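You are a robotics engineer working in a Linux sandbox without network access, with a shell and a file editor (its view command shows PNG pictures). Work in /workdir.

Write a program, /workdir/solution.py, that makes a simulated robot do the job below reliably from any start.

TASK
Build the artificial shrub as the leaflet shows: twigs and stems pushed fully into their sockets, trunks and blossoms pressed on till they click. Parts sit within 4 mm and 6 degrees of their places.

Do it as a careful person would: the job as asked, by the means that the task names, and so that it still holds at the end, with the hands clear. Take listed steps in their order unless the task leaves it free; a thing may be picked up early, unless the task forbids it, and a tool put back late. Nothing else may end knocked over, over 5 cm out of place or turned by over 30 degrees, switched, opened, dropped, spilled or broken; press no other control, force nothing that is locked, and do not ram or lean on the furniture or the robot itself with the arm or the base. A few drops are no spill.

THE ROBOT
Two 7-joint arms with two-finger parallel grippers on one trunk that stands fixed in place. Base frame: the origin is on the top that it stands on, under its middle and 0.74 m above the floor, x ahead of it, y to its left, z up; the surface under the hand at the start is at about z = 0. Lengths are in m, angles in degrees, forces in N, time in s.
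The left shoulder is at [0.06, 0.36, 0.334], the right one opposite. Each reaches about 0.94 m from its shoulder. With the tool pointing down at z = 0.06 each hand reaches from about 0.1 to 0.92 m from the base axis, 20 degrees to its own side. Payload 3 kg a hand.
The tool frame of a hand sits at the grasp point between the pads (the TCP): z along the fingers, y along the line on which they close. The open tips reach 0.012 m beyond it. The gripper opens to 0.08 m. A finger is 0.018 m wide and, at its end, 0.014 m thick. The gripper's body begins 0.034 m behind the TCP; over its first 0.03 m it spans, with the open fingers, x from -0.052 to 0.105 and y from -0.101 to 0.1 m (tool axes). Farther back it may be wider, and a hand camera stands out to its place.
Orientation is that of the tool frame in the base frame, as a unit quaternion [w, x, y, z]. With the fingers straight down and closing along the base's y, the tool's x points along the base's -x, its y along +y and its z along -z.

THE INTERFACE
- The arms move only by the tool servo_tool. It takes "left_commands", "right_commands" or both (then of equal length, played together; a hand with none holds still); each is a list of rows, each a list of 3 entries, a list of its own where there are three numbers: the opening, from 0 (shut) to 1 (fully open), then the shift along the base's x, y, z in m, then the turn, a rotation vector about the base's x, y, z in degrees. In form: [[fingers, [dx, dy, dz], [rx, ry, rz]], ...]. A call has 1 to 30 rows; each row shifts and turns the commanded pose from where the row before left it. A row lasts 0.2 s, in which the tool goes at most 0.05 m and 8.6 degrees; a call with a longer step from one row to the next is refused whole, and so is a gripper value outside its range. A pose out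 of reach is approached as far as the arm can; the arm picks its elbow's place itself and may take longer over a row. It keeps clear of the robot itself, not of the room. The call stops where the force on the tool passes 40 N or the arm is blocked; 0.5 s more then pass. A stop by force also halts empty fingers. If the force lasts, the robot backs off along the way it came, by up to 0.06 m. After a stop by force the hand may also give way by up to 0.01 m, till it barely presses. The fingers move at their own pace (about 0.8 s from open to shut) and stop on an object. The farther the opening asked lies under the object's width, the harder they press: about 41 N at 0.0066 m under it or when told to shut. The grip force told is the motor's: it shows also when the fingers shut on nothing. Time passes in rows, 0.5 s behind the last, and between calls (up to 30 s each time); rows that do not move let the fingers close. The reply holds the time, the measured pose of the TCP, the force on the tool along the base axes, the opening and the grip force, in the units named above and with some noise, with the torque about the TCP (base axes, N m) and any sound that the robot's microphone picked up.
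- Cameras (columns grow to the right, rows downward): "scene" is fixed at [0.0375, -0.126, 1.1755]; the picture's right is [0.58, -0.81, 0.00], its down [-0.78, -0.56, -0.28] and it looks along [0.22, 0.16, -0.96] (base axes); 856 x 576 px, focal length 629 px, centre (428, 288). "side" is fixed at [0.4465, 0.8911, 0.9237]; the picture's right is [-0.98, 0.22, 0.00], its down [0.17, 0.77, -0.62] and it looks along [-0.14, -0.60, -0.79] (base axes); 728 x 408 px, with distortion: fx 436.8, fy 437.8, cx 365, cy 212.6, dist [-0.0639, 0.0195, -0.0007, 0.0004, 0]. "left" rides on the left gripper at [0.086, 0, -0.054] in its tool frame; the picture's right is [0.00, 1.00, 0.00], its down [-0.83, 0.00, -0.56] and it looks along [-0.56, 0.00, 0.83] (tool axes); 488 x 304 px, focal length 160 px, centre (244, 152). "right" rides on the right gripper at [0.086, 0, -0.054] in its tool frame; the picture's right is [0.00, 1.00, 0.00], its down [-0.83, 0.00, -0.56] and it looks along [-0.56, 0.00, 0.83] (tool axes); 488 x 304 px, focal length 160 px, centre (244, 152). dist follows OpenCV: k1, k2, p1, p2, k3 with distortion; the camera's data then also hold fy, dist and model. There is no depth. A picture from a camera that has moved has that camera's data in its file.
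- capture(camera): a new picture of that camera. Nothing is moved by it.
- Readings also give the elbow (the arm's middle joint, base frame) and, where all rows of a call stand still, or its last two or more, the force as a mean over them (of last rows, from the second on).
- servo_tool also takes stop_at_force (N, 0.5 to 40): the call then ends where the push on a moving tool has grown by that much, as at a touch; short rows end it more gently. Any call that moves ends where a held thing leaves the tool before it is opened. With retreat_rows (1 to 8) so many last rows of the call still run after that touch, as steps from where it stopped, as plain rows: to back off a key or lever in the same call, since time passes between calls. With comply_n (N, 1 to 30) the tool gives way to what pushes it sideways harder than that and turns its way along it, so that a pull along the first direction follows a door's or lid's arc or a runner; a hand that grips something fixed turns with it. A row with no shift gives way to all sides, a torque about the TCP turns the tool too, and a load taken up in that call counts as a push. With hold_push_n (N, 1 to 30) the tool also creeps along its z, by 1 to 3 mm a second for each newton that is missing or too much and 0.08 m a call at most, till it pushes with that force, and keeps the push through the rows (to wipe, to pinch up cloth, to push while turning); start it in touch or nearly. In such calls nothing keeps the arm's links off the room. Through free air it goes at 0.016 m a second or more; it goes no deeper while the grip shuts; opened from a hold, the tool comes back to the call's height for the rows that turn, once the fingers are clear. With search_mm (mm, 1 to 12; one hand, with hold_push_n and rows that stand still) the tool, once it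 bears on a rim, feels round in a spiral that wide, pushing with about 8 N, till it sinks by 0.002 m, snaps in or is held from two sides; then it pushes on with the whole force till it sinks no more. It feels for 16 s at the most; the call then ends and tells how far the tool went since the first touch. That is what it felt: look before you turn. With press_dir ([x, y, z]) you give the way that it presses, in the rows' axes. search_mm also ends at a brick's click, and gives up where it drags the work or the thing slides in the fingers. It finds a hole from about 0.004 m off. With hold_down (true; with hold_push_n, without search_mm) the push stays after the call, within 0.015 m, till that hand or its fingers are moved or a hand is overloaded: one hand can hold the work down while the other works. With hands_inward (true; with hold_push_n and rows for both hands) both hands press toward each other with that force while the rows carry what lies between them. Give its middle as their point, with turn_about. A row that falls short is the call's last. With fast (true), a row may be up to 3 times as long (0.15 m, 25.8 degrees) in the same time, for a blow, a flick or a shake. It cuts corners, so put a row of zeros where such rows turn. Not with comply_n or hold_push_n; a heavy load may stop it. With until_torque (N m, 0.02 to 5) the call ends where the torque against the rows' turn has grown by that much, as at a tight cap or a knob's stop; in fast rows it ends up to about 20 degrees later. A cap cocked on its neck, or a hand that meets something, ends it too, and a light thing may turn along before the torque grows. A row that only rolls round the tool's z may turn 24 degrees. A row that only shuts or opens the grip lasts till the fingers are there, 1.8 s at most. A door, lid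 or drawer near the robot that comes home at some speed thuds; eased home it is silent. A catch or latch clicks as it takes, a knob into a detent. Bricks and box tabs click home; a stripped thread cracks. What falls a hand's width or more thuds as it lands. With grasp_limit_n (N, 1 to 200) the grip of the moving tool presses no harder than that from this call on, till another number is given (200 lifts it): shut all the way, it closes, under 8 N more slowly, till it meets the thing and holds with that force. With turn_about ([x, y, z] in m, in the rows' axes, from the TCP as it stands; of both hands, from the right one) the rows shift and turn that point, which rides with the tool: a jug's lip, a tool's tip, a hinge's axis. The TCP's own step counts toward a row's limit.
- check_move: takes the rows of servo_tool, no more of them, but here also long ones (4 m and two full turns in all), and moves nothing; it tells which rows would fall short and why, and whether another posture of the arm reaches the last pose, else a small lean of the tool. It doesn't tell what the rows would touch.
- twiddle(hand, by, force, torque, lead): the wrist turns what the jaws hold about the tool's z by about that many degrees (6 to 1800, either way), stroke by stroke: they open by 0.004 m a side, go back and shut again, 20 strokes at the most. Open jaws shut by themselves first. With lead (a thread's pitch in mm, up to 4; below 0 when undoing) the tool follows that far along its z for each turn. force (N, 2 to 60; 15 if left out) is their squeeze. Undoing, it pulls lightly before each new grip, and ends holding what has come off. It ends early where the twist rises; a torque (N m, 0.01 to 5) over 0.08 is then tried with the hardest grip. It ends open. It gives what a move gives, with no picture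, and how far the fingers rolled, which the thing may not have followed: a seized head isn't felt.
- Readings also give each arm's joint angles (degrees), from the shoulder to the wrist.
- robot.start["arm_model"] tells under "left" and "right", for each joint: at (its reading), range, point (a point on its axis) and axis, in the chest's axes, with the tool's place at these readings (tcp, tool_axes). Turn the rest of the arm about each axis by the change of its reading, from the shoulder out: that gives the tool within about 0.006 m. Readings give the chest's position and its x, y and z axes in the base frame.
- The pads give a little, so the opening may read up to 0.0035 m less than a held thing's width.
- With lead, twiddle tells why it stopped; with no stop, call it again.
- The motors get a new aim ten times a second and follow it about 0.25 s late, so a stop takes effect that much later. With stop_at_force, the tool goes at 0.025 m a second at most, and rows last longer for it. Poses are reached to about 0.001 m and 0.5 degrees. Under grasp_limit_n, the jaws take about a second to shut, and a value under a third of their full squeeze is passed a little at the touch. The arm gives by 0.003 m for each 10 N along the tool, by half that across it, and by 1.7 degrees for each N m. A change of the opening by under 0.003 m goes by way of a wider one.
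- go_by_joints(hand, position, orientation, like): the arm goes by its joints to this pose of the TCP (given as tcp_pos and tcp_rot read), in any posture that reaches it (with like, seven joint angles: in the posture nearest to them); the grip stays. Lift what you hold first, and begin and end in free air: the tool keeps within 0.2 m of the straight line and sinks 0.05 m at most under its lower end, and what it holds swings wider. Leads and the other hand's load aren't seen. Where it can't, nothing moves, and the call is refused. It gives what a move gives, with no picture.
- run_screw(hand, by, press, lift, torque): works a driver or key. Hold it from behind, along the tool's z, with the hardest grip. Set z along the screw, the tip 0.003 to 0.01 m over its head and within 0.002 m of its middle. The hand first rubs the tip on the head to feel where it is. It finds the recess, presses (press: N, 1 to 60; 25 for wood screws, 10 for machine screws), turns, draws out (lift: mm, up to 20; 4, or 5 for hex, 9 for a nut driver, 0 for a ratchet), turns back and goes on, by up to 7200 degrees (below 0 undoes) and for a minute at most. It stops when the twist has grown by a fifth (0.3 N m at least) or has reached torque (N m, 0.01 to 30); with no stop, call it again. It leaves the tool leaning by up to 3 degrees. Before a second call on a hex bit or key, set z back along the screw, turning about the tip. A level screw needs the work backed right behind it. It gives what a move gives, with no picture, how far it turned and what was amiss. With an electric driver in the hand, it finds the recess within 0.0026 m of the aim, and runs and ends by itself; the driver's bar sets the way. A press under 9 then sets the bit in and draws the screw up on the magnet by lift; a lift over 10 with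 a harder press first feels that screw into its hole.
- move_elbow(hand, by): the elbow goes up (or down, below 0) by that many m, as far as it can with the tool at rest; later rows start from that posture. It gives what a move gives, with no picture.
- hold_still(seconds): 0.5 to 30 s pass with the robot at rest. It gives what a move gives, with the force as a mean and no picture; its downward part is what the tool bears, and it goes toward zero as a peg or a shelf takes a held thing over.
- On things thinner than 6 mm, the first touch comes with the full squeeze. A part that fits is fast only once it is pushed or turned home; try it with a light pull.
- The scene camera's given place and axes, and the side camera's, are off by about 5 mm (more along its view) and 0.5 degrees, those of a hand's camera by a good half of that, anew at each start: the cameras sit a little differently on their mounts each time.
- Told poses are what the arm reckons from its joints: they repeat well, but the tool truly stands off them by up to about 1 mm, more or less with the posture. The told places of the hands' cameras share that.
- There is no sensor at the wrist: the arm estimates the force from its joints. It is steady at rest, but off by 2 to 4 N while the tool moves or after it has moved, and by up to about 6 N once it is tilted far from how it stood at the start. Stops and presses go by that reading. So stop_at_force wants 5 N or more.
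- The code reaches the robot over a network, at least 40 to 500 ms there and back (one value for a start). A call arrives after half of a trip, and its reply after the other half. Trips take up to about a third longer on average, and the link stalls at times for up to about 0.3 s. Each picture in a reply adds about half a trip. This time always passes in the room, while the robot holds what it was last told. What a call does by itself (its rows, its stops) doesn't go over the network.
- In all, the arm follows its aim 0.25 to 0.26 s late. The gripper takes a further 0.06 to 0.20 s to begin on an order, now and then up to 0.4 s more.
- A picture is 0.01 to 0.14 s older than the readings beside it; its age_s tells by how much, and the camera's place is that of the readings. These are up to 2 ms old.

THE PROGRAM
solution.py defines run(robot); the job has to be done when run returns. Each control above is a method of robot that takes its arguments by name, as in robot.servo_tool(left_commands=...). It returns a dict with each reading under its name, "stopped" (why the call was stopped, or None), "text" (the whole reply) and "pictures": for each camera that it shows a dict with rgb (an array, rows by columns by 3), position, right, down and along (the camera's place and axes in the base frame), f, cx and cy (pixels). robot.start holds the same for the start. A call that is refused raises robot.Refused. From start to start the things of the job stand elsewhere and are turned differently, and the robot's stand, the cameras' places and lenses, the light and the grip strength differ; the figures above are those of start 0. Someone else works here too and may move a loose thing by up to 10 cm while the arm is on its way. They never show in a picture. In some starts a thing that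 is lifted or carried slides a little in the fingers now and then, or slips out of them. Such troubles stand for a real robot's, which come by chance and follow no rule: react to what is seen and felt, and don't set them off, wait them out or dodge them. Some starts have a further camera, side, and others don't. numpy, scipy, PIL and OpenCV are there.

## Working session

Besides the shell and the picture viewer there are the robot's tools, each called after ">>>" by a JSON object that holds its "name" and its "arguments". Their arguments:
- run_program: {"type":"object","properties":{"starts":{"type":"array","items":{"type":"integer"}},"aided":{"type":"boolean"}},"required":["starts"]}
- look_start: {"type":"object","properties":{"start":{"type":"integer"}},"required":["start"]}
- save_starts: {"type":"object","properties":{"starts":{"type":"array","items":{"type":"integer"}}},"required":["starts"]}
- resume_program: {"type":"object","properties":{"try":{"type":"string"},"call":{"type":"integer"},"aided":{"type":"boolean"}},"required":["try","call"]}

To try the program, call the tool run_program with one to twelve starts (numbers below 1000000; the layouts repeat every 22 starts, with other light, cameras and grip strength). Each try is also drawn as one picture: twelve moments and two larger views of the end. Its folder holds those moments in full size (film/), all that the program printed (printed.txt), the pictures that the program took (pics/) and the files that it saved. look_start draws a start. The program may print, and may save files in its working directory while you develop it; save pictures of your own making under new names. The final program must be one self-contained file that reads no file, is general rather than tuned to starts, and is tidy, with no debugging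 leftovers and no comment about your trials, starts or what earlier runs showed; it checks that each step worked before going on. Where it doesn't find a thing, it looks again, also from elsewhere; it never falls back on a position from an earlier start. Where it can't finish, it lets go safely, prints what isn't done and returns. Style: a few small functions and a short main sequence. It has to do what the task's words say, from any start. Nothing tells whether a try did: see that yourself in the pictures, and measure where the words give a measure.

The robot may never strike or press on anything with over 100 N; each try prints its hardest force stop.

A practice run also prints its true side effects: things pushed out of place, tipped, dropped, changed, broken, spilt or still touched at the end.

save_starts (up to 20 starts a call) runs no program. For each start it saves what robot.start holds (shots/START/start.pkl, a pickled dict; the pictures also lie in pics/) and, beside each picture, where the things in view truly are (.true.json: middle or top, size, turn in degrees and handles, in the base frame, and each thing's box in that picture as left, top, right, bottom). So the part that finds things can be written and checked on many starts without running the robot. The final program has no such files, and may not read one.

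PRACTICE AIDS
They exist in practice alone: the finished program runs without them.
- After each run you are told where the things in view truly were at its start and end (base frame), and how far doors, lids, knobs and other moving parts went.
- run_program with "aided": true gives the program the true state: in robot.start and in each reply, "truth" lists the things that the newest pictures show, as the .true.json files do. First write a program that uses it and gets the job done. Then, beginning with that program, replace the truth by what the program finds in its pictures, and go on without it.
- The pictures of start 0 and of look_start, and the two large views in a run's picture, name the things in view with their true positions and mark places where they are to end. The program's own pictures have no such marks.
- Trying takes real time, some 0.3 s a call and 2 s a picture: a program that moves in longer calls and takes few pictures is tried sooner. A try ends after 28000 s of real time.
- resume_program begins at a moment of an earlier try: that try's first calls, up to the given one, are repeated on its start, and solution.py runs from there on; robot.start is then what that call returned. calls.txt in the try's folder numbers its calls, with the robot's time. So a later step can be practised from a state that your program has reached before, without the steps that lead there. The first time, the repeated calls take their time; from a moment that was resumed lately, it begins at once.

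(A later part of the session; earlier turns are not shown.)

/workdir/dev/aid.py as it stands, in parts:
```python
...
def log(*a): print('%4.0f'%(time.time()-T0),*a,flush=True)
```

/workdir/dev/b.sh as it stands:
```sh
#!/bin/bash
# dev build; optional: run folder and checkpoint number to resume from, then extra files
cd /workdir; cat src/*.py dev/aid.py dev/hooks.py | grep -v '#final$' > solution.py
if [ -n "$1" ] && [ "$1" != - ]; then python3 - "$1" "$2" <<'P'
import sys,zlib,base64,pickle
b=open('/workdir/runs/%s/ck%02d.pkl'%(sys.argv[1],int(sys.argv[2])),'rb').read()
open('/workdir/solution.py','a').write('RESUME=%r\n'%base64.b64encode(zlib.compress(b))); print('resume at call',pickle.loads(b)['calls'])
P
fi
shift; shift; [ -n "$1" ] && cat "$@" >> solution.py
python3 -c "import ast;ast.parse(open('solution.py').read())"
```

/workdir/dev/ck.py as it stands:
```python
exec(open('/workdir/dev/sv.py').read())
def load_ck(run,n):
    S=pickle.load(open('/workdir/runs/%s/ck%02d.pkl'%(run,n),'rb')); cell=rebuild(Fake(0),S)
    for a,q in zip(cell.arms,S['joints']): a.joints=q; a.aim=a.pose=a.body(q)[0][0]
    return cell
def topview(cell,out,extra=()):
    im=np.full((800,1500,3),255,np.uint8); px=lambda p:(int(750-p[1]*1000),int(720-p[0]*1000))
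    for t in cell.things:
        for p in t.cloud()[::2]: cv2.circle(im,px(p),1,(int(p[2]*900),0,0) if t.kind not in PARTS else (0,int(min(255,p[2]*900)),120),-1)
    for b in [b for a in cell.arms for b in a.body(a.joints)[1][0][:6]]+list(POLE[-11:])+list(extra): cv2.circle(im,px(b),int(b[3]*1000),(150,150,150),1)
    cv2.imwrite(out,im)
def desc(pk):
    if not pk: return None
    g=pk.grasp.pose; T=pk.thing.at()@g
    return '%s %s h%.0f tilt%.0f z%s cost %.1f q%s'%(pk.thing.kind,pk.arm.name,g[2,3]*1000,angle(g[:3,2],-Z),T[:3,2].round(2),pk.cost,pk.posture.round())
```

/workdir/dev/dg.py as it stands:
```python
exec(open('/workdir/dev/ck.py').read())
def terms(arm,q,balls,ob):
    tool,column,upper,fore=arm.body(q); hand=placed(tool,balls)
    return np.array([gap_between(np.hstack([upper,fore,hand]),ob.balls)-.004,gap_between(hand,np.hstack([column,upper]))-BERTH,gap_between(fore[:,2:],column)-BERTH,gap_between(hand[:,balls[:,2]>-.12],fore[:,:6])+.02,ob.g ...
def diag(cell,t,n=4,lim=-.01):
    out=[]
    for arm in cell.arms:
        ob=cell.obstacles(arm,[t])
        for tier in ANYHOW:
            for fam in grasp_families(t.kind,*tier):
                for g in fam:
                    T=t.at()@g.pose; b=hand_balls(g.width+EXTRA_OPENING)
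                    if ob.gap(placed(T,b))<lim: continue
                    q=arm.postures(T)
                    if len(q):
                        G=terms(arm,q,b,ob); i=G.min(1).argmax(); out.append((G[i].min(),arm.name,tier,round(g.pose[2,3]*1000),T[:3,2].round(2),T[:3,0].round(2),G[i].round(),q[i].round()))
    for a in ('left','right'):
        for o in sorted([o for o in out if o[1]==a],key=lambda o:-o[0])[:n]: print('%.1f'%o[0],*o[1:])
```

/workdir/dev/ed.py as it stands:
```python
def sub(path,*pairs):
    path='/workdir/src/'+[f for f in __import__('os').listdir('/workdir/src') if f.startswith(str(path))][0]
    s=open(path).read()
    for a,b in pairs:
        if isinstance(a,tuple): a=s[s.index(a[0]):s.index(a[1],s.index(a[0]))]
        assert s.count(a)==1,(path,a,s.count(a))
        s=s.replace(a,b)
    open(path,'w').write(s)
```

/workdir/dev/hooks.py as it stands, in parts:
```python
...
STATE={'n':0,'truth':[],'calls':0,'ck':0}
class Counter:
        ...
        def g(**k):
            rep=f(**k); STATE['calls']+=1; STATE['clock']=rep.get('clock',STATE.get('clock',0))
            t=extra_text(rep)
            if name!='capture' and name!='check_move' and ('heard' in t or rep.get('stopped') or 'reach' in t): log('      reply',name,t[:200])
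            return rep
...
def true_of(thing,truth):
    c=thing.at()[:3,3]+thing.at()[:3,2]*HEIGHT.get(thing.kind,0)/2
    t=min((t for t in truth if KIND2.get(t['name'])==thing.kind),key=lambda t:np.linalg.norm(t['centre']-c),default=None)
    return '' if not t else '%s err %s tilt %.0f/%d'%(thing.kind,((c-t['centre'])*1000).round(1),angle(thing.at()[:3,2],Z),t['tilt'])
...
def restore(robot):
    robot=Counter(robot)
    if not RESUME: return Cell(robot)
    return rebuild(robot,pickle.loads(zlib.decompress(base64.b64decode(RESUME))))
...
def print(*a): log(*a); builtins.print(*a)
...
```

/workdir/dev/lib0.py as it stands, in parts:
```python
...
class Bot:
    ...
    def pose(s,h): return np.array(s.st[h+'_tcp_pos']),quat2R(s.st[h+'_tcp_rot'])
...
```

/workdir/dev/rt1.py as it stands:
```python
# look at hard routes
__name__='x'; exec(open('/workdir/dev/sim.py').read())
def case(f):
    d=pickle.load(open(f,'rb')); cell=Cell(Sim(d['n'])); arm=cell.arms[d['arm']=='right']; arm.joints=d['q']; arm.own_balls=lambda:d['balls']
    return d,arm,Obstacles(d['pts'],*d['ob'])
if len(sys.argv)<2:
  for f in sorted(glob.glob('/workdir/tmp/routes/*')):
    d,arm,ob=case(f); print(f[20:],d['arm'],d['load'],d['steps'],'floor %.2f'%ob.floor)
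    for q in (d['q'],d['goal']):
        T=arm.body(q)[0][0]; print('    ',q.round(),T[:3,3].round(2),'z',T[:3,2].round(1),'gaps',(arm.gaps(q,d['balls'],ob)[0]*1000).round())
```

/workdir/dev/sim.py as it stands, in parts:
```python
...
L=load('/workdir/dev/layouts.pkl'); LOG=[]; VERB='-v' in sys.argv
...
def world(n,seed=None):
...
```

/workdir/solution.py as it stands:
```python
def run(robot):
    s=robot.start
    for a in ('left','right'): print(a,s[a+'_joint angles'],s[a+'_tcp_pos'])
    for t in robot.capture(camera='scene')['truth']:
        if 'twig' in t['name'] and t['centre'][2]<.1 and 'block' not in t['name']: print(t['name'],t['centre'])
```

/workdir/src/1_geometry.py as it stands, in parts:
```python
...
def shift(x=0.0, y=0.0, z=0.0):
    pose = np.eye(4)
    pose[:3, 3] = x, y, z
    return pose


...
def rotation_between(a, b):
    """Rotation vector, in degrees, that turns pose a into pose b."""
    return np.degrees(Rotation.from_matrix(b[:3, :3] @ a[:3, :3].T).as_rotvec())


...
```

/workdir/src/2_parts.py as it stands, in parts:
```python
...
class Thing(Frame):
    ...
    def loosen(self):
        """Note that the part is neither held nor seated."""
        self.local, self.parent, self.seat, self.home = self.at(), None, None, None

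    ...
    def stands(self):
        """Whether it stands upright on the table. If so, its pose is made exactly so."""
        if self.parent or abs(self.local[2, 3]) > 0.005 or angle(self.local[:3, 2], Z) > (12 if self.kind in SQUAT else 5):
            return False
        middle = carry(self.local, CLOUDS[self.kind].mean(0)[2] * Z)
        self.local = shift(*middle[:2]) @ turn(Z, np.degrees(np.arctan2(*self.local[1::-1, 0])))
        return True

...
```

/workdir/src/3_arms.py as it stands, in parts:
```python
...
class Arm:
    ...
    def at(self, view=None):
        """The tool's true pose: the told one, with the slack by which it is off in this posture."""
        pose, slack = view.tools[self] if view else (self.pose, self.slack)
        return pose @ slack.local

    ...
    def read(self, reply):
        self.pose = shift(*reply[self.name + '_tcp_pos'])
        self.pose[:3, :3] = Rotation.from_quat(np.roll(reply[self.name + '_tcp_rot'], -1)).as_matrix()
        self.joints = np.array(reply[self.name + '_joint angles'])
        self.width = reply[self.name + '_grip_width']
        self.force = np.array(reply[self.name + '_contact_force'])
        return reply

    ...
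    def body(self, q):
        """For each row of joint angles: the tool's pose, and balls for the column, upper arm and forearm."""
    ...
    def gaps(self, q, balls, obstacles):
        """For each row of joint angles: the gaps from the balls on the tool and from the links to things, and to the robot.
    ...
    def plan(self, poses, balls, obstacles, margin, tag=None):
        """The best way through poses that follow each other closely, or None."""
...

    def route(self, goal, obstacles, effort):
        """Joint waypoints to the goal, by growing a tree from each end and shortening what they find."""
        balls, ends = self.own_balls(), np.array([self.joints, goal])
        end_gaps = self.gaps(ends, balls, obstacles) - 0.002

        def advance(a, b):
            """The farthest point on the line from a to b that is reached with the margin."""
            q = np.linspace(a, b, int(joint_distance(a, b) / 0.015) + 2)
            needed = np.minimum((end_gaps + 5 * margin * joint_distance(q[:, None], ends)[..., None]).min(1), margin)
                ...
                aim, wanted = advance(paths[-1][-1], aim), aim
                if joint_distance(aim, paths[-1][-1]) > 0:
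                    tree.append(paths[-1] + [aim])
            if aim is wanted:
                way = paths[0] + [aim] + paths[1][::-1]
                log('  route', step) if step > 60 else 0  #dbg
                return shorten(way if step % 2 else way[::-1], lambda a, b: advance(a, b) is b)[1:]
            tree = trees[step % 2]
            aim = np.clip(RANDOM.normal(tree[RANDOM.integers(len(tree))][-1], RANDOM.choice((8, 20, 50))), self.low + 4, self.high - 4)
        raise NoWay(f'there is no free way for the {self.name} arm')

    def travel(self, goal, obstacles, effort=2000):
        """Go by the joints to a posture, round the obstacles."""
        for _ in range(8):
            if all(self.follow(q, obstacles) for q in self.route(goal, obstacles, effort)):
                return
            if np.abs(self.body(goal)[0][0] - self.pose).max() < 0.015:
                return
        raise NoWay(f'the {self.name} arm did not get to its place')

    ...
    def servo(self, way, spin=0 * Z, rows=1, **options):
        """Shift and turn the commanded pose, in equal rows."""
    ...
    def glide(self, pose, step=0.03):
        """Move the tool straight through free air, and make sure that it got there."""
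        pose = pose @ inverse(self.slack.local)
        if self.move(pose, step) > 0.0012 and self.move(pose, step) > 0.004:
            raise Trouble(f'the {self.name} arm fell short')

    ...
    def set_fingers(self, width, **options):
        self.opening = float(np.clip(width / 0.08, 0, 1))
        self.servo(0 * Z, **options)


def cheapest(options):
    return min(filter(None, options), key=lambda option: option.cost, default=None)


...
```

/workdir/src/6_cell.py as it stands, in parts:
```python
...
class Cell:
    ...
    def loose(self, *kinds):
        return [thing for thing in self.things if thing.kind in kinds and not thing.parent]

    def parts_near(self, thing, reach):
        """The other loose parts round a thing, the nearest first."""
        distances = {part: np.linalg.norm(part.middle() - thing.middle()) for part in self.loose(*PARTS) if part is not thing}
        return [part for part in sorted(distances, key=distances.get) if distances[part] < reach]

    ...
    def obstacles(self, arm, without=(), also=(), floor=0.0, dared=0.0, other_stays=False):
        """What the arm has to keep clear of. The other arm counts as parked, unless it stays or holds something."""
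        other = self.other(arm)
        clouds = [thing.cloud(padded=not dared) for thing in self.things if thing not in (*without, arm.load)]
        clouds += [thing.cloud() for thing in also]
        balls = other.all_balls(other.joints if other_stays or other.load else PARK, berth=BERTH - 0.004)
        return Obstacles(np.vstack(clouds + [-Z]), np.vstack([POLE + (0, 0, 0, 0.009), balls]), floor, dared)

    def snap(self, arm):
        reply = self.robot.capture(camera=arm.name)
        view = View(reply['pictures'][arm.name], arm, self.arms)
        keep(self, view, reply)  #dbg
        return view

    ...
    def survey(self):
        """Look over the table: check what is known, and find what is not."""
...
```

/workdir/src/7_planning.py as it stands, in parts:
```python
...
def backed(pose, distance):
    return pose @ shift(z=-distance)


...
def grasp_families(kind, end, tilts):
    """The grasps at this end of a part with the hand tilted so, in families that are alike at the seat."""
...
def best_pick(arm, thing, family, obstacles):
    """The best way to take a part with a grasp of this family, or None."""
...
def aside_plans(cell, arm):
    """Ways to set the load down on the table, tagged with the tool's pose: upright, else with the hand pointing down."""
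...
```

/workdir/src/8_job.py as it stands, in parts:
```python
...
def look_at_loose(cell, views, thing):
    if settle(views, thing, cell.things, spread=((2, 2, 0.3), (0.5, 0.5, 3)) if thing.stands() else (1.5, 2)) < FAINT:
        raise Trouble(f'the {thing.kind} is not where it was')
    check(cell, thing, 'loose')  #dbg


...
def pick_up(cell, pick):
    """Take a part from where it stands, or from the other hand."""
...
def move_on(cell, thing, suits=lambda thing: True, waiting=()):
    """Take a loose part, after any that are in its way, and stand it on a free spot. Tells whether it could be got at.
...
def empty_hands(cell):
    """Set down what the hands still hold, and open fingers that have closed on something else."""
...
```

```bash
cd /workdir; export OMP_NUM_THREADS=1 OPENBLAS_NUM_THREADS=1; cat > dev/rt2.py <<'E'
import sys; sys.argv=sys.argv+['x']; exec(open('/workdir/dev/rt1.py').read())
tot=[]
for f in sorted(glob.glob('/workdir/tmp/routes/*')):
    d,arm,ob=case(f); R=[]; t0=time.time()
    for k in range(4):
        LOG.clear()
        try: arm.route(d['goal'],ob,2000); R.append(LOG[-1][1] if LOG else 30)
        except NoWay: R.append(2000)
    print(f[20:],R,'%.1fs'%((time.time()-t0)/4)); tot+=R
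print('mean',np.mean(tot),'fails',sum(t==2000 for t in tot))
E
python3 dev/rt2.py > tmp/r0.txt & sleep 3
cat > tmp/e.py <<'E'
exec(open('/workdir/dev/ed.py').read())
sub(3,("""            aim = np.clip(RANDOM.normal(tree[RANDOM.integers(len(tree))][-1], RANDOM.choice((8, 20, 50))), self.low + 4, self.high - 4)
""","""            aim = np.clip(self.stray(tree[RANDOM.integers(len(tree))][-1]), self.low + 4, self.high - 4)
"""),
("""    def route(self,""",'''    def stray(self, q):
        """A random posture near this one: either with any joints turned, or with the tool raised and hardly turned."""
        if RANDOM.random() < 0.5:
            return RANDOM.normal(q, RANDOM.choice((8, 20, 50)))
        here, *nudged = self.body(np.vstack([q, q + np.eye(7)]))[0]
        slopes = np.transpose([np.r_[(pose - here)[:3, 3], rotation_between(here, pose) / 300] for pose in nudged])
        way = RANDOM.normal((0, 0, 0.05, 0, 0, 0), 0.02)
        return q + slopes.T @ np.linalg.solve(slopes @ slopes.T + 1e-7 * np.eye(6), way)

    def route(self,'''))
E
python3 tmp/e.py; python3 dev/rt2.py > tmp/r1.txt; wait; paste tmp/r0.txt tmp/r1.txt
```

```text
r0_10_97.pkl [191, 129, 234, 251] 1.3s	r0_10_97.pkl [191, 129, 234, 251] 1.4s
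r0_14_105.pkl [408, 914, 322, 180] 2.3s	r0_14_105.pkl [408, 914, 322, 180] 2.3s
r0_14_108.pkl [330, 132, 360, 341] 1.7s	r0_14_108.pkl [330, 132, 360, 341] 1.8s
r0_14_109.pkl [698, 214, 517, 408] 3.1s	r0_14_109.pkl [698, 214, 517, 408] 3.2s
r0_14_110.pkl [267, 656, 619, 412] 3.3s	r0_14_110.pkl [267, 656, 619, 412] 3.3s
r0_14_111.pkl [503, 367, 159, 260] 2.3s	r0_14_111.pkl [503, 367, 159, 260] 2.2s
r0_21_101.pkl [263, 281, 209, 880] 2.3s	r0_21_101.pkl [263, 281, 209, 880] 2.3s
r0_21_104.pkl [317, 358, 420, 553] 3.2s	r0_21_104.pkl [317, 358, 420, 553] 3.4s
r1_10_101.pkl [214, 109, 169, 180] 1.3s	r1_10_101.pkl [214, 109, 169, 180] 1.3s
r1_10_98.pkl [136, 285, 269, 141] 1.9s	r1_10_98.pkl [136, 285, 269, 141] 1.9s
r1_3_82.pkl [293, 240, 218, 451] 1.5s	r1_3_82.pkl [293, 240, 218, 451] 1.6s
r1_3_85.pkl [843, 1823, 1576, 2000] 9.8s	r1_3_85.pkl [843, 1823, 1576, 2000] 10.1s
mean 439.5833333333333 fails 1	mean 439.5833333333333 fails 1
```

```bash
cd /workdir; export OMP_NUM_THREADS=1 OPENBLAS_NUM_THREADS=1; sed 's/^tot=\[\]/tot=[]; Arm.stray=lambda s,q:RANDOM.normal(q,RANDOM.choice((8,20,50)))/' dev/rt2.py > tmp/rt2o.py; python3 tmp/rt2o.py > tmp/r0.txt & 
cat > tmp/t4.py <<'E'
import sys; sys.argv=sys.argv+['x']; exec(open('/workdir/dev/rt1.py').read())
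for f,end in (('r0_14_108','q'),('r0_21_104','q'),('r1_3_85','q'),('r0_10_97','goal')):
    d,arm,ob=case('/workdir/tmp/routes/%s.pkl'%f); q=d[end]; print(f)
    for k in range(7):
        print('   ',q.round(),arm.body(q)[0][0][:3,3].round(2),(arm.gaps(q,d['balls'],ob)[0]*1000).round())
        for _ in range(3):
            here,*n=arm.body(np.vstack([q,q+np.eye(7)]))[0]; J=np.transpose([np.r_[(p-here)[:3,3],rotation_between(here,p)/300] for p in n]); q=q+np.linalg.pinv(J)@np.r_[0,0,.01,0,0,0]
print(arm.low,arm.high)
E
python3 tmp/t4.py; wait; paste tmp/r0.txt tmp/r1.txt
```

```text
r0_14_108
    [ -3. -24. 100. 170. 112.  13. -62.] [0.17 0.11 0.08] [ 13.  87. 130.]
    [ 24. -11.  71. 174.  95.   0. -51.] [0.17 0.11 0.1 ] [ 11. 113.   9.]
    [ 38. -34.  61. 182.  69.  21. -21.] [0.17 0.12 0.13] [  17.   72. -308.]
    [ 42. -50.  56. 184.  61.  35. -14.] [0.17 0.12 0.16] [  18.   64. -333.]
    [ 43. -62.  51. 184.  53.  46. -11.] [0.16 0.13 0.19] [  27.   76. -277.]
    [ 42. -70.  46. 183.  47.  55. -10.] [0.16 0.13 0.22] [  42.   59. -160.]
    [ 40. -75.  41. 180.  42.  62. -10.] [0.16 0.13 0.25] [47. 39.  8.]
r0_21_104
    [-17.  27.  73. 158. -96.  27.  95.] [ 0.18 -0.01  0.08] [ 19. 205. 131.]
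    [-29.  22.  87. 161. -85.  24.  87.] [ 0.18 -0.01  0.11] [ 14. 229. -64.]
    [-44.  28. 102. 163. -78.  30.  79.] [ 0.18 -0.01  0.14] [  5. 230. -93.]
    [-51.  36. 111. 164. -73.  38.  74.] [ 0.18 -0.01  0.17] [ 11. 220. -32.]
    [-54.  42. 118. 164. -68.  45.  70.] [ 0.18 -0.01  0.2 ] [ 24. 213.  75.]
    [-56.  47. 123. 163. -64.  51.  67.] [ 0.18 -0.01  0.23] [ 24. 208. 213.]
    [-57.  52. 127. 161. -59.  57.  65.] [ 0.18 -0.01  0.26] [ 35. 203. 375.]
r1_3_85
    [-123.  -20. -152.  131.   50.   18.  -98.] [ 0.11 -0.21  0.14] [ 44. 160. 233.]
    [-123.  -15. -153.  132.   48.   22.  -94.] [ 0.11 -0.21  0.17] [ 33. 159. 310.]
    [-123.  -11. -154.  132.   45.   26.  -90.] [ 0.11 -0.21  0.2 ] [ 37. 158. 307.]
    [-123.   -7. -154.  132.   43.   29.  -87.] [ 0.11 -0.21  0.23] [ 40. 159. 199.]
    [-123.   -4. -155.  131.   42.   33.  -84.] [ 0.11 -0.21  0.26] [ 49. 159.  98.]
    [-123.   -1. -155.  130.   40.   37.  -82.] [ 0.11 -0.21  0.29] [ 67. 159.  56.]
    [-124.    2. -155.  128.   38.   41.  -79.] [ 0.11 -0.21  0.32] [192. 163. 100.]
r0_10_97
    [ -22.   69.   81.  159. -102.   77.  -47.] [ 0.16 -0.02  0.07] [ 13. 212.  71.]
    [-25.  69.  88. 160. -97.  79. -49.] [ 0.16 -0.02  0.1 ] [ 13. 210. -24.]
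    [-27.  69.  94. 160. -91.  81. -51.] [ 0.16 -0.03  0.13] [ 14. 207. -63.]
    [-29.  70. 100. 161. -86.  84. -53.] [ 0.16 -0.03  0.16] [ 13. 203. -42.]
    [-30.  71. 106. 160. -81.  86. -55.] [ 0.16 -0.03  0.19] [ 16. 200.  35.]
    [-31.  72. 111. 159. -76.  89. -56.] [ 0.16 -0.03  0.22] [ 20. 197. 157.]
    [-31.  73. 116. 157. -72.  92. -57.] [ 0.16 -0.03  0.25] [ 26. 194. 313.]
[-164.  -99. -164.    6. -164.    6. -209.] [164.  99. 164. 174. 164. 179. 119.]
r0_10_97.pkl [472, 1336, 1090, 323] 5.1s	r0_10_97.pkl [191, 129, 234, 251] 1.4s
r0_14_105.pkl [1355, 2000, 2000, 889] 7.8s	r0_14_105.pkl [408, 914, 322, 180] 2.3s
r0_14_108.pkl [2000, 1203, 1658, 568] 8.3s	r0_14_108.pkl [330, 132, 360, 341] 1.8s
r0_14_109.pkl [2000, 386, 1238, 1067] 7.1s	r0_14_109.pkl [698, 214, 517, 408] 3.2s
r0_14_110.pkl [2000, 310, 432, 2000] 7.5s	r0_14_110.pkl [267, 656, 619, 412] 3.3s
r0_14_111.pkl [2000, 2000, 2000, 466] 10.4s	r0_14_111.pkl [503, 367, 159, 260] 2.2s
r0_21_101.pkl [240, 194, 221, 1116] 2.4s	r0_21_101.pkl [263, 281, 209, 880] 2.3s
r0_21_104.pkl [228, 394, 232, 294] 2.0s	r0_21_104.pkl [317, 358, 420, 553] 3.4s
r1_10_101.pkl [393, 133, 189, 80] 1.6s	r1_10_101.pkl [214, 109, 169, 180] 1.3s
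r1_10_98.pkl [599, 357, 1172, 528] 3.6s	r1_10_98.pkl [136, 285, 269, 141] 1.9s
r1_3_82.pkl [337, 146, 306, 142] 1.2s	r1_3_82.pkl [293, 240, 218, 451] 1.6s
r1_3_85.pkl [548, 169, 438, 452] 2.6s	r1_3_85.pkl [843, 1823, 1576, 2000] 10.1s
mean 827.1041666666666 fails 9	mean 439.5833333333333 fails 1
```

```bash
cd /workdir; export OMP_NUM_THREADS=1 OPENBLAS_NUM_THREADS=1; sed -i 's/def travel(self, goal, obstacles, effort=2000)/def travel(self, goal, obstacles, effort=5000)/' src/3_arms.py; cat > tmp/t5.py <<'E'
__name__='x'; exec(open('/workdir/dev/sim.py').read())
S=open('/workdir/dev/dg.py').read().split('\n',1)[1]; exec(S); exec(open('/workdir/dev/ck.py').read().split('\n',1)[1])
cell=world(14,1); t=cell.loose('lower')[0]; print(t.at()[:3,3].round(3),t.at()[:3,0].round(2),[ (p.kind,p.at()[:3,3].round(2).tolist()) for p in cell.parts_near(t,.25)])
print([ (k,p[:3,3].round(3)) for k,p in L[14] if k=='lower'])
diag(cell,t); topview(cell,'/workdir/tmp/a.png')
E
python3 tmp/t5.py | cut -c1-220
```

```text
[0.176 0.322 0.   ] [-0.94  0.33  0.  ] [('twig', [0.18, 0.43, 0.0]), ('upper', [0.09, 0.19, 0.0])]
[('lower', array([0.2  , 0.308, 0.   ]))]
-25.2 left ('askew', (0, 15, 30, 45, 60)) 97 [-0.16  0.85 -0.5 ] [ 0.09 -0.49 -0.87] [148. -25. -14. 118.  29. 165.] [ -51.   74.   76.  164.  -66.  121. -143.]
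-25.2 left ('askew', (0, 15, 30, 45, 60)) 97 [-0.16  0.85 -0.5 ] [-0.09  0.49  0.87] [148. -25. -17.  97.  38. 167.] [-49.  64.  77. 165. -63. 112.  33.]
-45.8 left ('askew', (75, 90)) 97 [ 0.07  0.96 -0.26] [0.02 0.26 0.97] [ 62. -46.  22.  76.  13. 115.] [-34.  82.  66. 157. -64. 137.  45.]
-45.8 left ('askew', (75, 90)) 97 [ 0.07  0.96 -0.26] [-0.02 -0.26 -0.97] [ 59. -46.  51. 122.   4. 107.] [ 134.   28.  -54.  168.   -4.   67. -203.]
-25.2 right ('askew', (0, 15, 30, 45, 60)) 97 [-0.16  0.85 -0.5 ] [ 0.09 -0.49 -0.87] [-25. 222. 315. 134.  29. 171.] [  38.   52.   45.  100.  150.   11. -195.]
-25.2 right ('askew', (0, 15, 30, 45, 60)) 97 [-0.16  0.85 -0.5 ] [-0.09  0.49  0.87] [-25. 279. 284. 147.  38.  98.] [-62. -47. 138. 111. 142.  45.  49.]
-31.3 right ('askew', (0, 15, 30, 45, 60)) 97 [-0.13  0.69 -0.71] [-0.13  0.69  0.71] [-31. 252. 316. 151.  54. 118.] [-71. -43. 150. 106. 117.  27.  65.]
-31.3 right ('askew', (0, 15, 30, 45, 60)) 97 [-0.13  0.69 -0.71] [ 0.13 -0.69 -0.71] [-31. 252. 316. 151.  54. 118.] [ 109.   43.  -30.  106.  117.   27. -115.]
```

View /workdir/tmp/a.png

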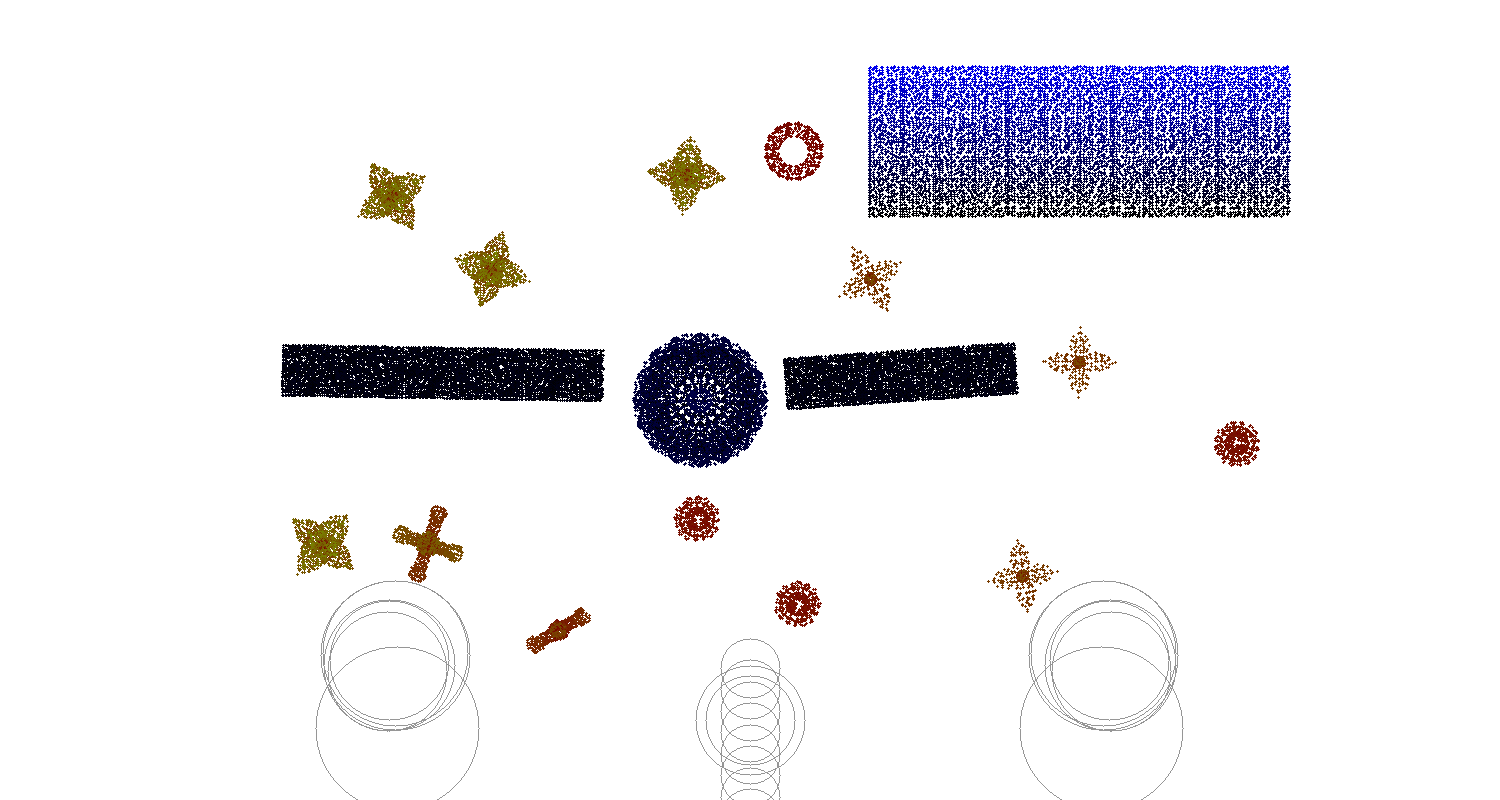

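```bash
cd /workdir; export OMP_NUM_THREADS=1 OPENBLAS_NUM_THREADS=1; cat dev/aid.py | head -20; cat > dev/x2.py <<'E'
# experiment: setting stems down
def tr(cell,arm,thing):
    cell.snap(arm); return true_of(thing,STATE['truth'])
def aside2(cell,arm,variant):
    thing=arm.load; plan=next(aside_plans(cell,arm))
    arm.travel(plan.posture, cell.obstacles(arm))
    arm.glide(shift(z=RUN_UP - 0.005) @ plan.tag)
    arm.servo((plan.tag[2, 3] - 0.001 - arm.pose[2, 3]) * Z, rows=12, stop_at_force=8)
    lag=arm.lag()*1000
    if variant: arm.servo(-arm.lag())
    z0=arm.pose[:3,3].copy(); a=tr(cell,arm,thing); thing.tried=[]
    thing.loosen(); arm.load=None; arm.set_fingers(arm.width+EXTRA_OPENING); b=tr(cell,arm,thing); z1=arm.pose[:3,3].copy()
    arm.glide(backed(arm.at(), APPROACH), 0.015); c=tr(cell,arm,thing)
    log('SET lag',lag.round(1),'spring',((z1-z0)*1000).round(1),'|',a,'|',b,'|',c)
    look_at_loose(cell,[STATE['last']],thing)
def run(robot):
    cell=restore(robot); cell.look_round=lambda *a:cell.views[:4]; cell.survey(); g=np.random.default_rng(int(1e4*abs(cell.arms[0].camera.local[1,3])*100))
    for k in range(24):
        try:
            ts=[t for t in cell.loose('stem') if t.stands()]
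            if not ts:
                move_on(cell,cell.loose('stem')[0]); continue
            t=ts[g.integers(len(ts))]; tilt=(15,30)[k//2%2]; variant=k%2
            fams=[f for f in grasp_families('stem','top',(tilt,)) if f[0].pose[2,0]<0]
            pick=cheapest(best_pick(arm,t,f,cell.obstacles(arm,[t])) for arm in cell.arms for f in fams[:1])
            if not pick: continue
            pick_up(cell,pick); T=pick.grasp.pose; log('TRIAL',tilt,variant,'heading %.0f'%(np.degrees(np.arctan2(T[1,1],T[0,1]))%90)); aside2(cell,pick.arm,variant)
        except Trouble as e:
            log('TROUBLE',e); empty_hands(cell); cell.survey()
E
bash dev/b.sh - - dev/x2.py
```

```text
# ---- development aids
import time, pickle
np.set_printoptions(precision=4,suppress=True,linewidth=200)
KIND={'green moss ring':'ring','leafy twig':'twig','flower stem':'stem','long lower trunk':'lower','short upper trunk':'upper','pink camellia blossom':'blossom','weighted white planter':'planter'}
HEIGHT={'ring':.016,'twig':.152,'stem':.089,'lower':.106,'upper':.08,'blossom':.029,'planter':.08}
def true_things(truth):
    out=[]
    for t in truth:
        if t['name'] in KIND:
            k=KIND[t['name']]; th=Thing(k,shift(*t['centre'])@turn(Z,t['yaw'])@shift(z=-HEIGHT[k]/2)); th.t=t; out.append(th)
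    return out
def true_extra(truth):
    pts=[]
    for t in truth:
        T=shift(t['centre'][0],t['centre'][1],0)@turn(Z,t['yaw'])
        if t['name']=='leaflet':
            g=np.mgrid[-.21:.211:.01,0:1.01:.03].reshape(2,-1).T
            pts.append(carry(T,np.c_[g[:,0],-.0965+.15*g[:,1],.265*g[:,1]]))
        if 'block' in t['name']:
            s=t['size']; g=np.mgrid[-s[0]/2:s[0]/2+.001:.005,-s[1]/2:s[1]/2+.001:.005].reshape(2,-1).T
```

>>> {"name": "run_program", "arguments": {"starts": [1,5,10,19], "aided": true}}

```text
start 1: the program ran to its end; ended at 815 s after 588 calls; force stops 0; side effects: none; picture: runs/052_start1/film.png
truly, at the start (base frame, m): green moss ring middle [0.411, -0.361, 0.008], turned -75.0 degrees; leafy twig middle [0.51, 0.523, 0.076], turned 26.0 degrees; leafy twig middle [0.214, 0.491, 0.076], turned -180.0 degrees; leafy twig middle [0.41, 0.397, 0.076], turned -13.0 degrees; leafy twig middle [0.369, 0.233, 0.086], turned -44.0 degrees; flower stem middle [0.251, -0.184, 0.045], turned 26.0 degrees; flower stem middle [0.247, -0.024, 0.045], turned -174.0 degrees; flower stem middle [0.403, -0.184, 0.045], turned -176.0 degrees; long lower trunk middle [0.155, 0.214, 0.053], turned -130.0 degrees; short upper trunk middle [0.149, 0.075, 0.04], turned 23.0 degrees; pink camellia blossom middle [0.155, -0.216, 0.015], turned -131.0 degrees; pink camellia blossom middle [0.456, 0.061, 0.015], turned 101.0 degrees; pink camellia blossom middle [0.31, -0.294, 0.015], turned 2.0 degrees; leaflet middle [0.613, -0.264, 0.133], turned -89.0 degrees; stem block middle [0.36, -0.112, 0.013], turned -82.0 degrees; twig block middle [0.368, 0.371, 0.013], turned -89.0 degrees
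truly, at the end (base frame, m): green moss ring middle [0.411, -0.361, 0.008], turned -75.0 degrees; leafy twig middle [0.51, 0.523, 0.076], turned 26.0 degrees; leafy twig middle [0.214, 0.491, 0.076], turned -180.0 degrees; leafy twig middle [0.41, 0.397, 0.076], turned -13.0 degrees; leafy twig middle [0.369, 0.233, 0.086], turned -44.0 degrees; flower stem middle [0.46, 0.27, 0.017], turned 23.0 degrees; flower stem middle [0.57, 0.339, 0.045], turned -120.0 degrees; flower stem middle [0.522, 0.168, 0.017], turned -117.0 degrees; long lower trunk middle [0.155, 0.214, 0.053], turned -130.0 degrees; short upper trunk middle [0.149, 0.075, 0.04], turned 23.0 degrees; pink camellia blossom middle [0.155, -0.216, 0.015], turned -131.0 degrees; pink camellia blossom middle [0.456, 0.061, 0.015], turned 101.0 degrees; pink camellia blossom middle [0.31, -0.294, 0.015], turned 2.0 degrees; twig block middle [0.368, 0.371, 0.013], turned -89.0 degrees; leaflet middle [0.896, 0.45, 0.133], turned 90.0 degrees; weighted white planter middle [0.32, 0.1, 0.04], turned -90.0 degrees

start 5: the program ran to its end; ended at 828 s after 563 calls; force stops 0; side effects: none; picture: runs/052_start5/film.png
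truly, at the start (base frame, m): green moss ring middle [0.277, -0.307, 0.008], turned -89.0 degrees; leafy twig middle [0.415, 0.569, 0.076], turned 68.0 degrees; leafy twig middle [0.369, 0.363, 0.086], turned -46.0 degrees; leafy twig middle [0.475, 0.238, 0.076], turned -164.0 degrees; leafy twig middle [0.257, 0.505, 0.076], turned -69.0 degrees; flower stem middle [0.491, 0.012, 0.045], turned 15.0 degrees; flower stem middle [0.131, -0.13, 0.045], turned 177.0 degrees; flower stem middle [0.394, -0.31, 0.045], turned -150.0 degrees; long lower trunk middle [0.176, 0.23, 0.053], turned -152.0 degrees; short upper trunk middle [0.142, 0.046, 0.04], turned -143.0 degrees; pink camellia blossom middle [0.166, -0.252, 0.015], turned -59.0 degrees; pink camellia blossom middle [0.246, -0.067, 0.015], turned 114.0 degrees; pink camellia blossom middle [0.449, -0.13, 0.015], turned 89.0 degrees; leaflet middle [0.622, -0.275, 0.133], turned -89.0 degrees; stem block middle [0.364, -0.181, 0.013], turned -90.0 degrees
truly, at the end (base frame, m): green moss ring middle [0.277, -0.307, 0.008], turned -89.0 degrees; leafy twig middle [0.415, 0.569, 0.076], turned 68.0 degrees; leafy twig middle [0.369, 0.363, 0.086], turned -46.0 degrees; leafy twig middle [0.475, 0.238, 0.076], turned -164.0 degrees; leafy twig middle [0.257, 0.505, 0.076], turned -69.0 degrees; flower stem middle [0.51, 0.381, 0.045], turned 90.0 degrees; flower stem middle [0.359, -0.429, 0.045], turned -120.0 degrees; flower stem middle [0.569, 0.11, 0.045], turned 120.0 degrees; long lower trunk middle [0.176, 0.23, 0.053], turned -152.0 degrees; short upper trunk middle [0.142, 0.046, 0.04], turned -143.0 degrees; pink camellia blossom middle [0.166, -0.252, 0.015], turned -59.0 degrees; pink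 camellia blossom middle [0.246, -0.067, 0.015], turned 114.0 degrees; pink camellia blossom middle [0.449, -0.13, 0.015], turned 89.0 degrees; weighted white planter middle [0.32, 0.05, 0.04], turned -90.0 degrees; twig block middle [0.368, 0.317, 0.013], turned -91.0 degrees; stem block middle [0.364, -0.181, 0.013], turned -90.0 degrees

start 10: the program ran to its end; ended at 821 s after 588 calls; force stops 0; side effects: none; picture: runs/052_start10/film.png
truly, at the start (base frame, m): green moss ring middle [0.208, -0.268, 0.008], turned 175.0 degrees; leafy twig middle [0.34, 0.342, 0.076], turned -133.0 degrees; leafy twig middle [0.517, 0.391, 0.076], turned 105.0 degrees; leafy twig middle [0.473, 0.24, 0.086], turned -41.0 degrees; leafy twig middle [0.479, 0.148, 0.086], turned -41.0 degrees; flower stem middle [0.238, -0.361, 0.045], turned -178.0 degrees; flower stem middle [0.497, -0.008, 0.045], turned -104.0 degrees; flower stem middle [0.129, -0.129, 0.045], turned -110.0 degrees; long lower trunk middle [0.179, 0.127, 0.053], turned -79.0 degrees; short upper trunk middle [0.137, 0.235, 0.04], turned 14.0 degrees; pink camellia blossom middle [0.255, -0.099, 0.015], turned 110.0 degrees; pink camellia blossom middle [0.177, -0.023, 0.015], turned -69.0 degrees; pink camellia blossom middle [0.406, -0.379, 0.015], turned -149.0 degrees; leaflet middle [0.614, -0.304, 0.133], turned -91.0 degrees; twig block middle [0.47, 0.286, 0.013], turned -86.0 degrees; stem block middle [0.36, -0.19, 0.013], turned -90.0 degrees
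truly, at the end (base frame, m): green moss ring middle [0.208, -0.268, 0.008], turned 175.0 degrees; leafy twig middle [0.34, 0.342, 0.076], turned -133.0 degrees; leafy twig middle [0.517, 0.391, 0.076], turned 105.0 degrees; leafy twig middle [0.473, 0.24, 0.086], turned -41.0 degrees; leafy twig middle [0.479, 0.148, 0.086], turned -41.0 degrees; flower stem middle [0.31, 0.534, 0.017], turned -162.0 degrees; flower stem middle [0.509, 0.047, 0.017], turned 12.0 degrees; flower stem middle [0.57, 0.531, 0.045], turned 0.0 degrees; long lower trunk middle [0.179, 0.127, 0.053], turned -79.0 degrees; short upper trunk middle [0.137, 0.235, 0.04], turned 14.0 degrees; pink camellia blossom middle [0.255, -0.099, 0.015], turned 110.0 degrees; pink camellia blossom middle [0.177, -0.023, 0.015], turned -69.0 degrees; pink camellia blossom middle [0.406, -0.379, 0.015], turned -149.0 degrees; twig block middle [0.47, 0.286, 0.013], turned -86.0 degrees; leaflet middle [0.896, 0.4, 0.133], turned 90.0 degrees

start 19: the program ran to its end; ended at 622 s after 585 calls; force stops 0; side effects: none; picture: runs/052_start19/film.png
truly, at the start (base frame, m): green moss ring middle [0.275, -0.394, 0.008], turned 121.0 degrees; leafy twig middle [0.46, 0.505, 0.076], turned -95.0 degrees; leafy twig middle [0.203, 0.46, 0.076], turned 62.0 degrees; leafy twig middle [0.152, 0.139, 0.076], turned -171.0 degrees; leafy twig middle [0.499, 0.101, 0.076], turned -144.0 degrees; flower stem middle [0.45, -0.065, 0.045], turned 83.0 degrees; flower stem middle [0.094, -0.149, 0.045], turned -148.0 degrees; flower stem middle [0.362, -0.246, 0.055], turned -37.0 degrees; long lower trunk middle [0.279, 0.33, 0.061], turned -91.0 degrees; short upper trunk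 middle [0.461, 0.291, 0.04], turned 76.0 degrees; pink camellia blossom middle [0.12, 0.046, 0.015], turned 160.0 degrees; pink camellia blossom middle [0.228, -0.197, 0.015], turned 99.0 degrees; pink camellia blossom middle [0.443, -0.343, 0.015], turned -81.0 degrees; leaflet middle [0.609, -0.334, 0.133], turned -93.0 degrees; weighted white planter middle [0.32, 0.05, 0.04], turned -90.0 degrees; twig block middle [0.37, 0.32, 0.013], turned -90.0 degrees
truly, at the end (base frame, m): green moss ring middle [0.275, -0.394, 0.008], turned 121.0 degrees; leafy twig middle [0.46, 0.505, 0.076], turned -95.0 degrees; leafy twig middle [0.203, 0.46, 0.076], turned 62.0 degrees; leafy twig middle [0.152, 0.139, 0.076], turned -171.0 degrees; leafy twig middle [0.499, 0.101, 0.076], turned -144.0 degrees; flower stem middle [0.595, 0.18, 0.017], turned -131.0 degrees; flower stem middle [0.154, -0.213, 0.017], turned -113.0 degrees; flower stem middle [0.57, 0.38, 0.045], turned 30.0 degrees; long lower trunk middle [0.279, 0.33, 0.061], turned -91.0 degrees; short upper trunk middle [0.461, 0.291, 0.04], turned 76.0 degrees; pink camellia blossom middle [0.12, 0.046, 0.015], turned 160.0 degrees; pink camellia blossom middle [0.228, -0.197, 0.015], turned 99.0 degrees; pink camellia blossom middle [0.443, -0.343, 0.015], turned -81.0 degrees; twig block middle [0.37, 0.32, 0.013], turned -90.0 degrees; trunk block middle [0.278, 0.28, 0.015], turned -91.0 degrees; leaflet middle [0.896, 0.4, 0.133], turned 90.0 degrees
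```

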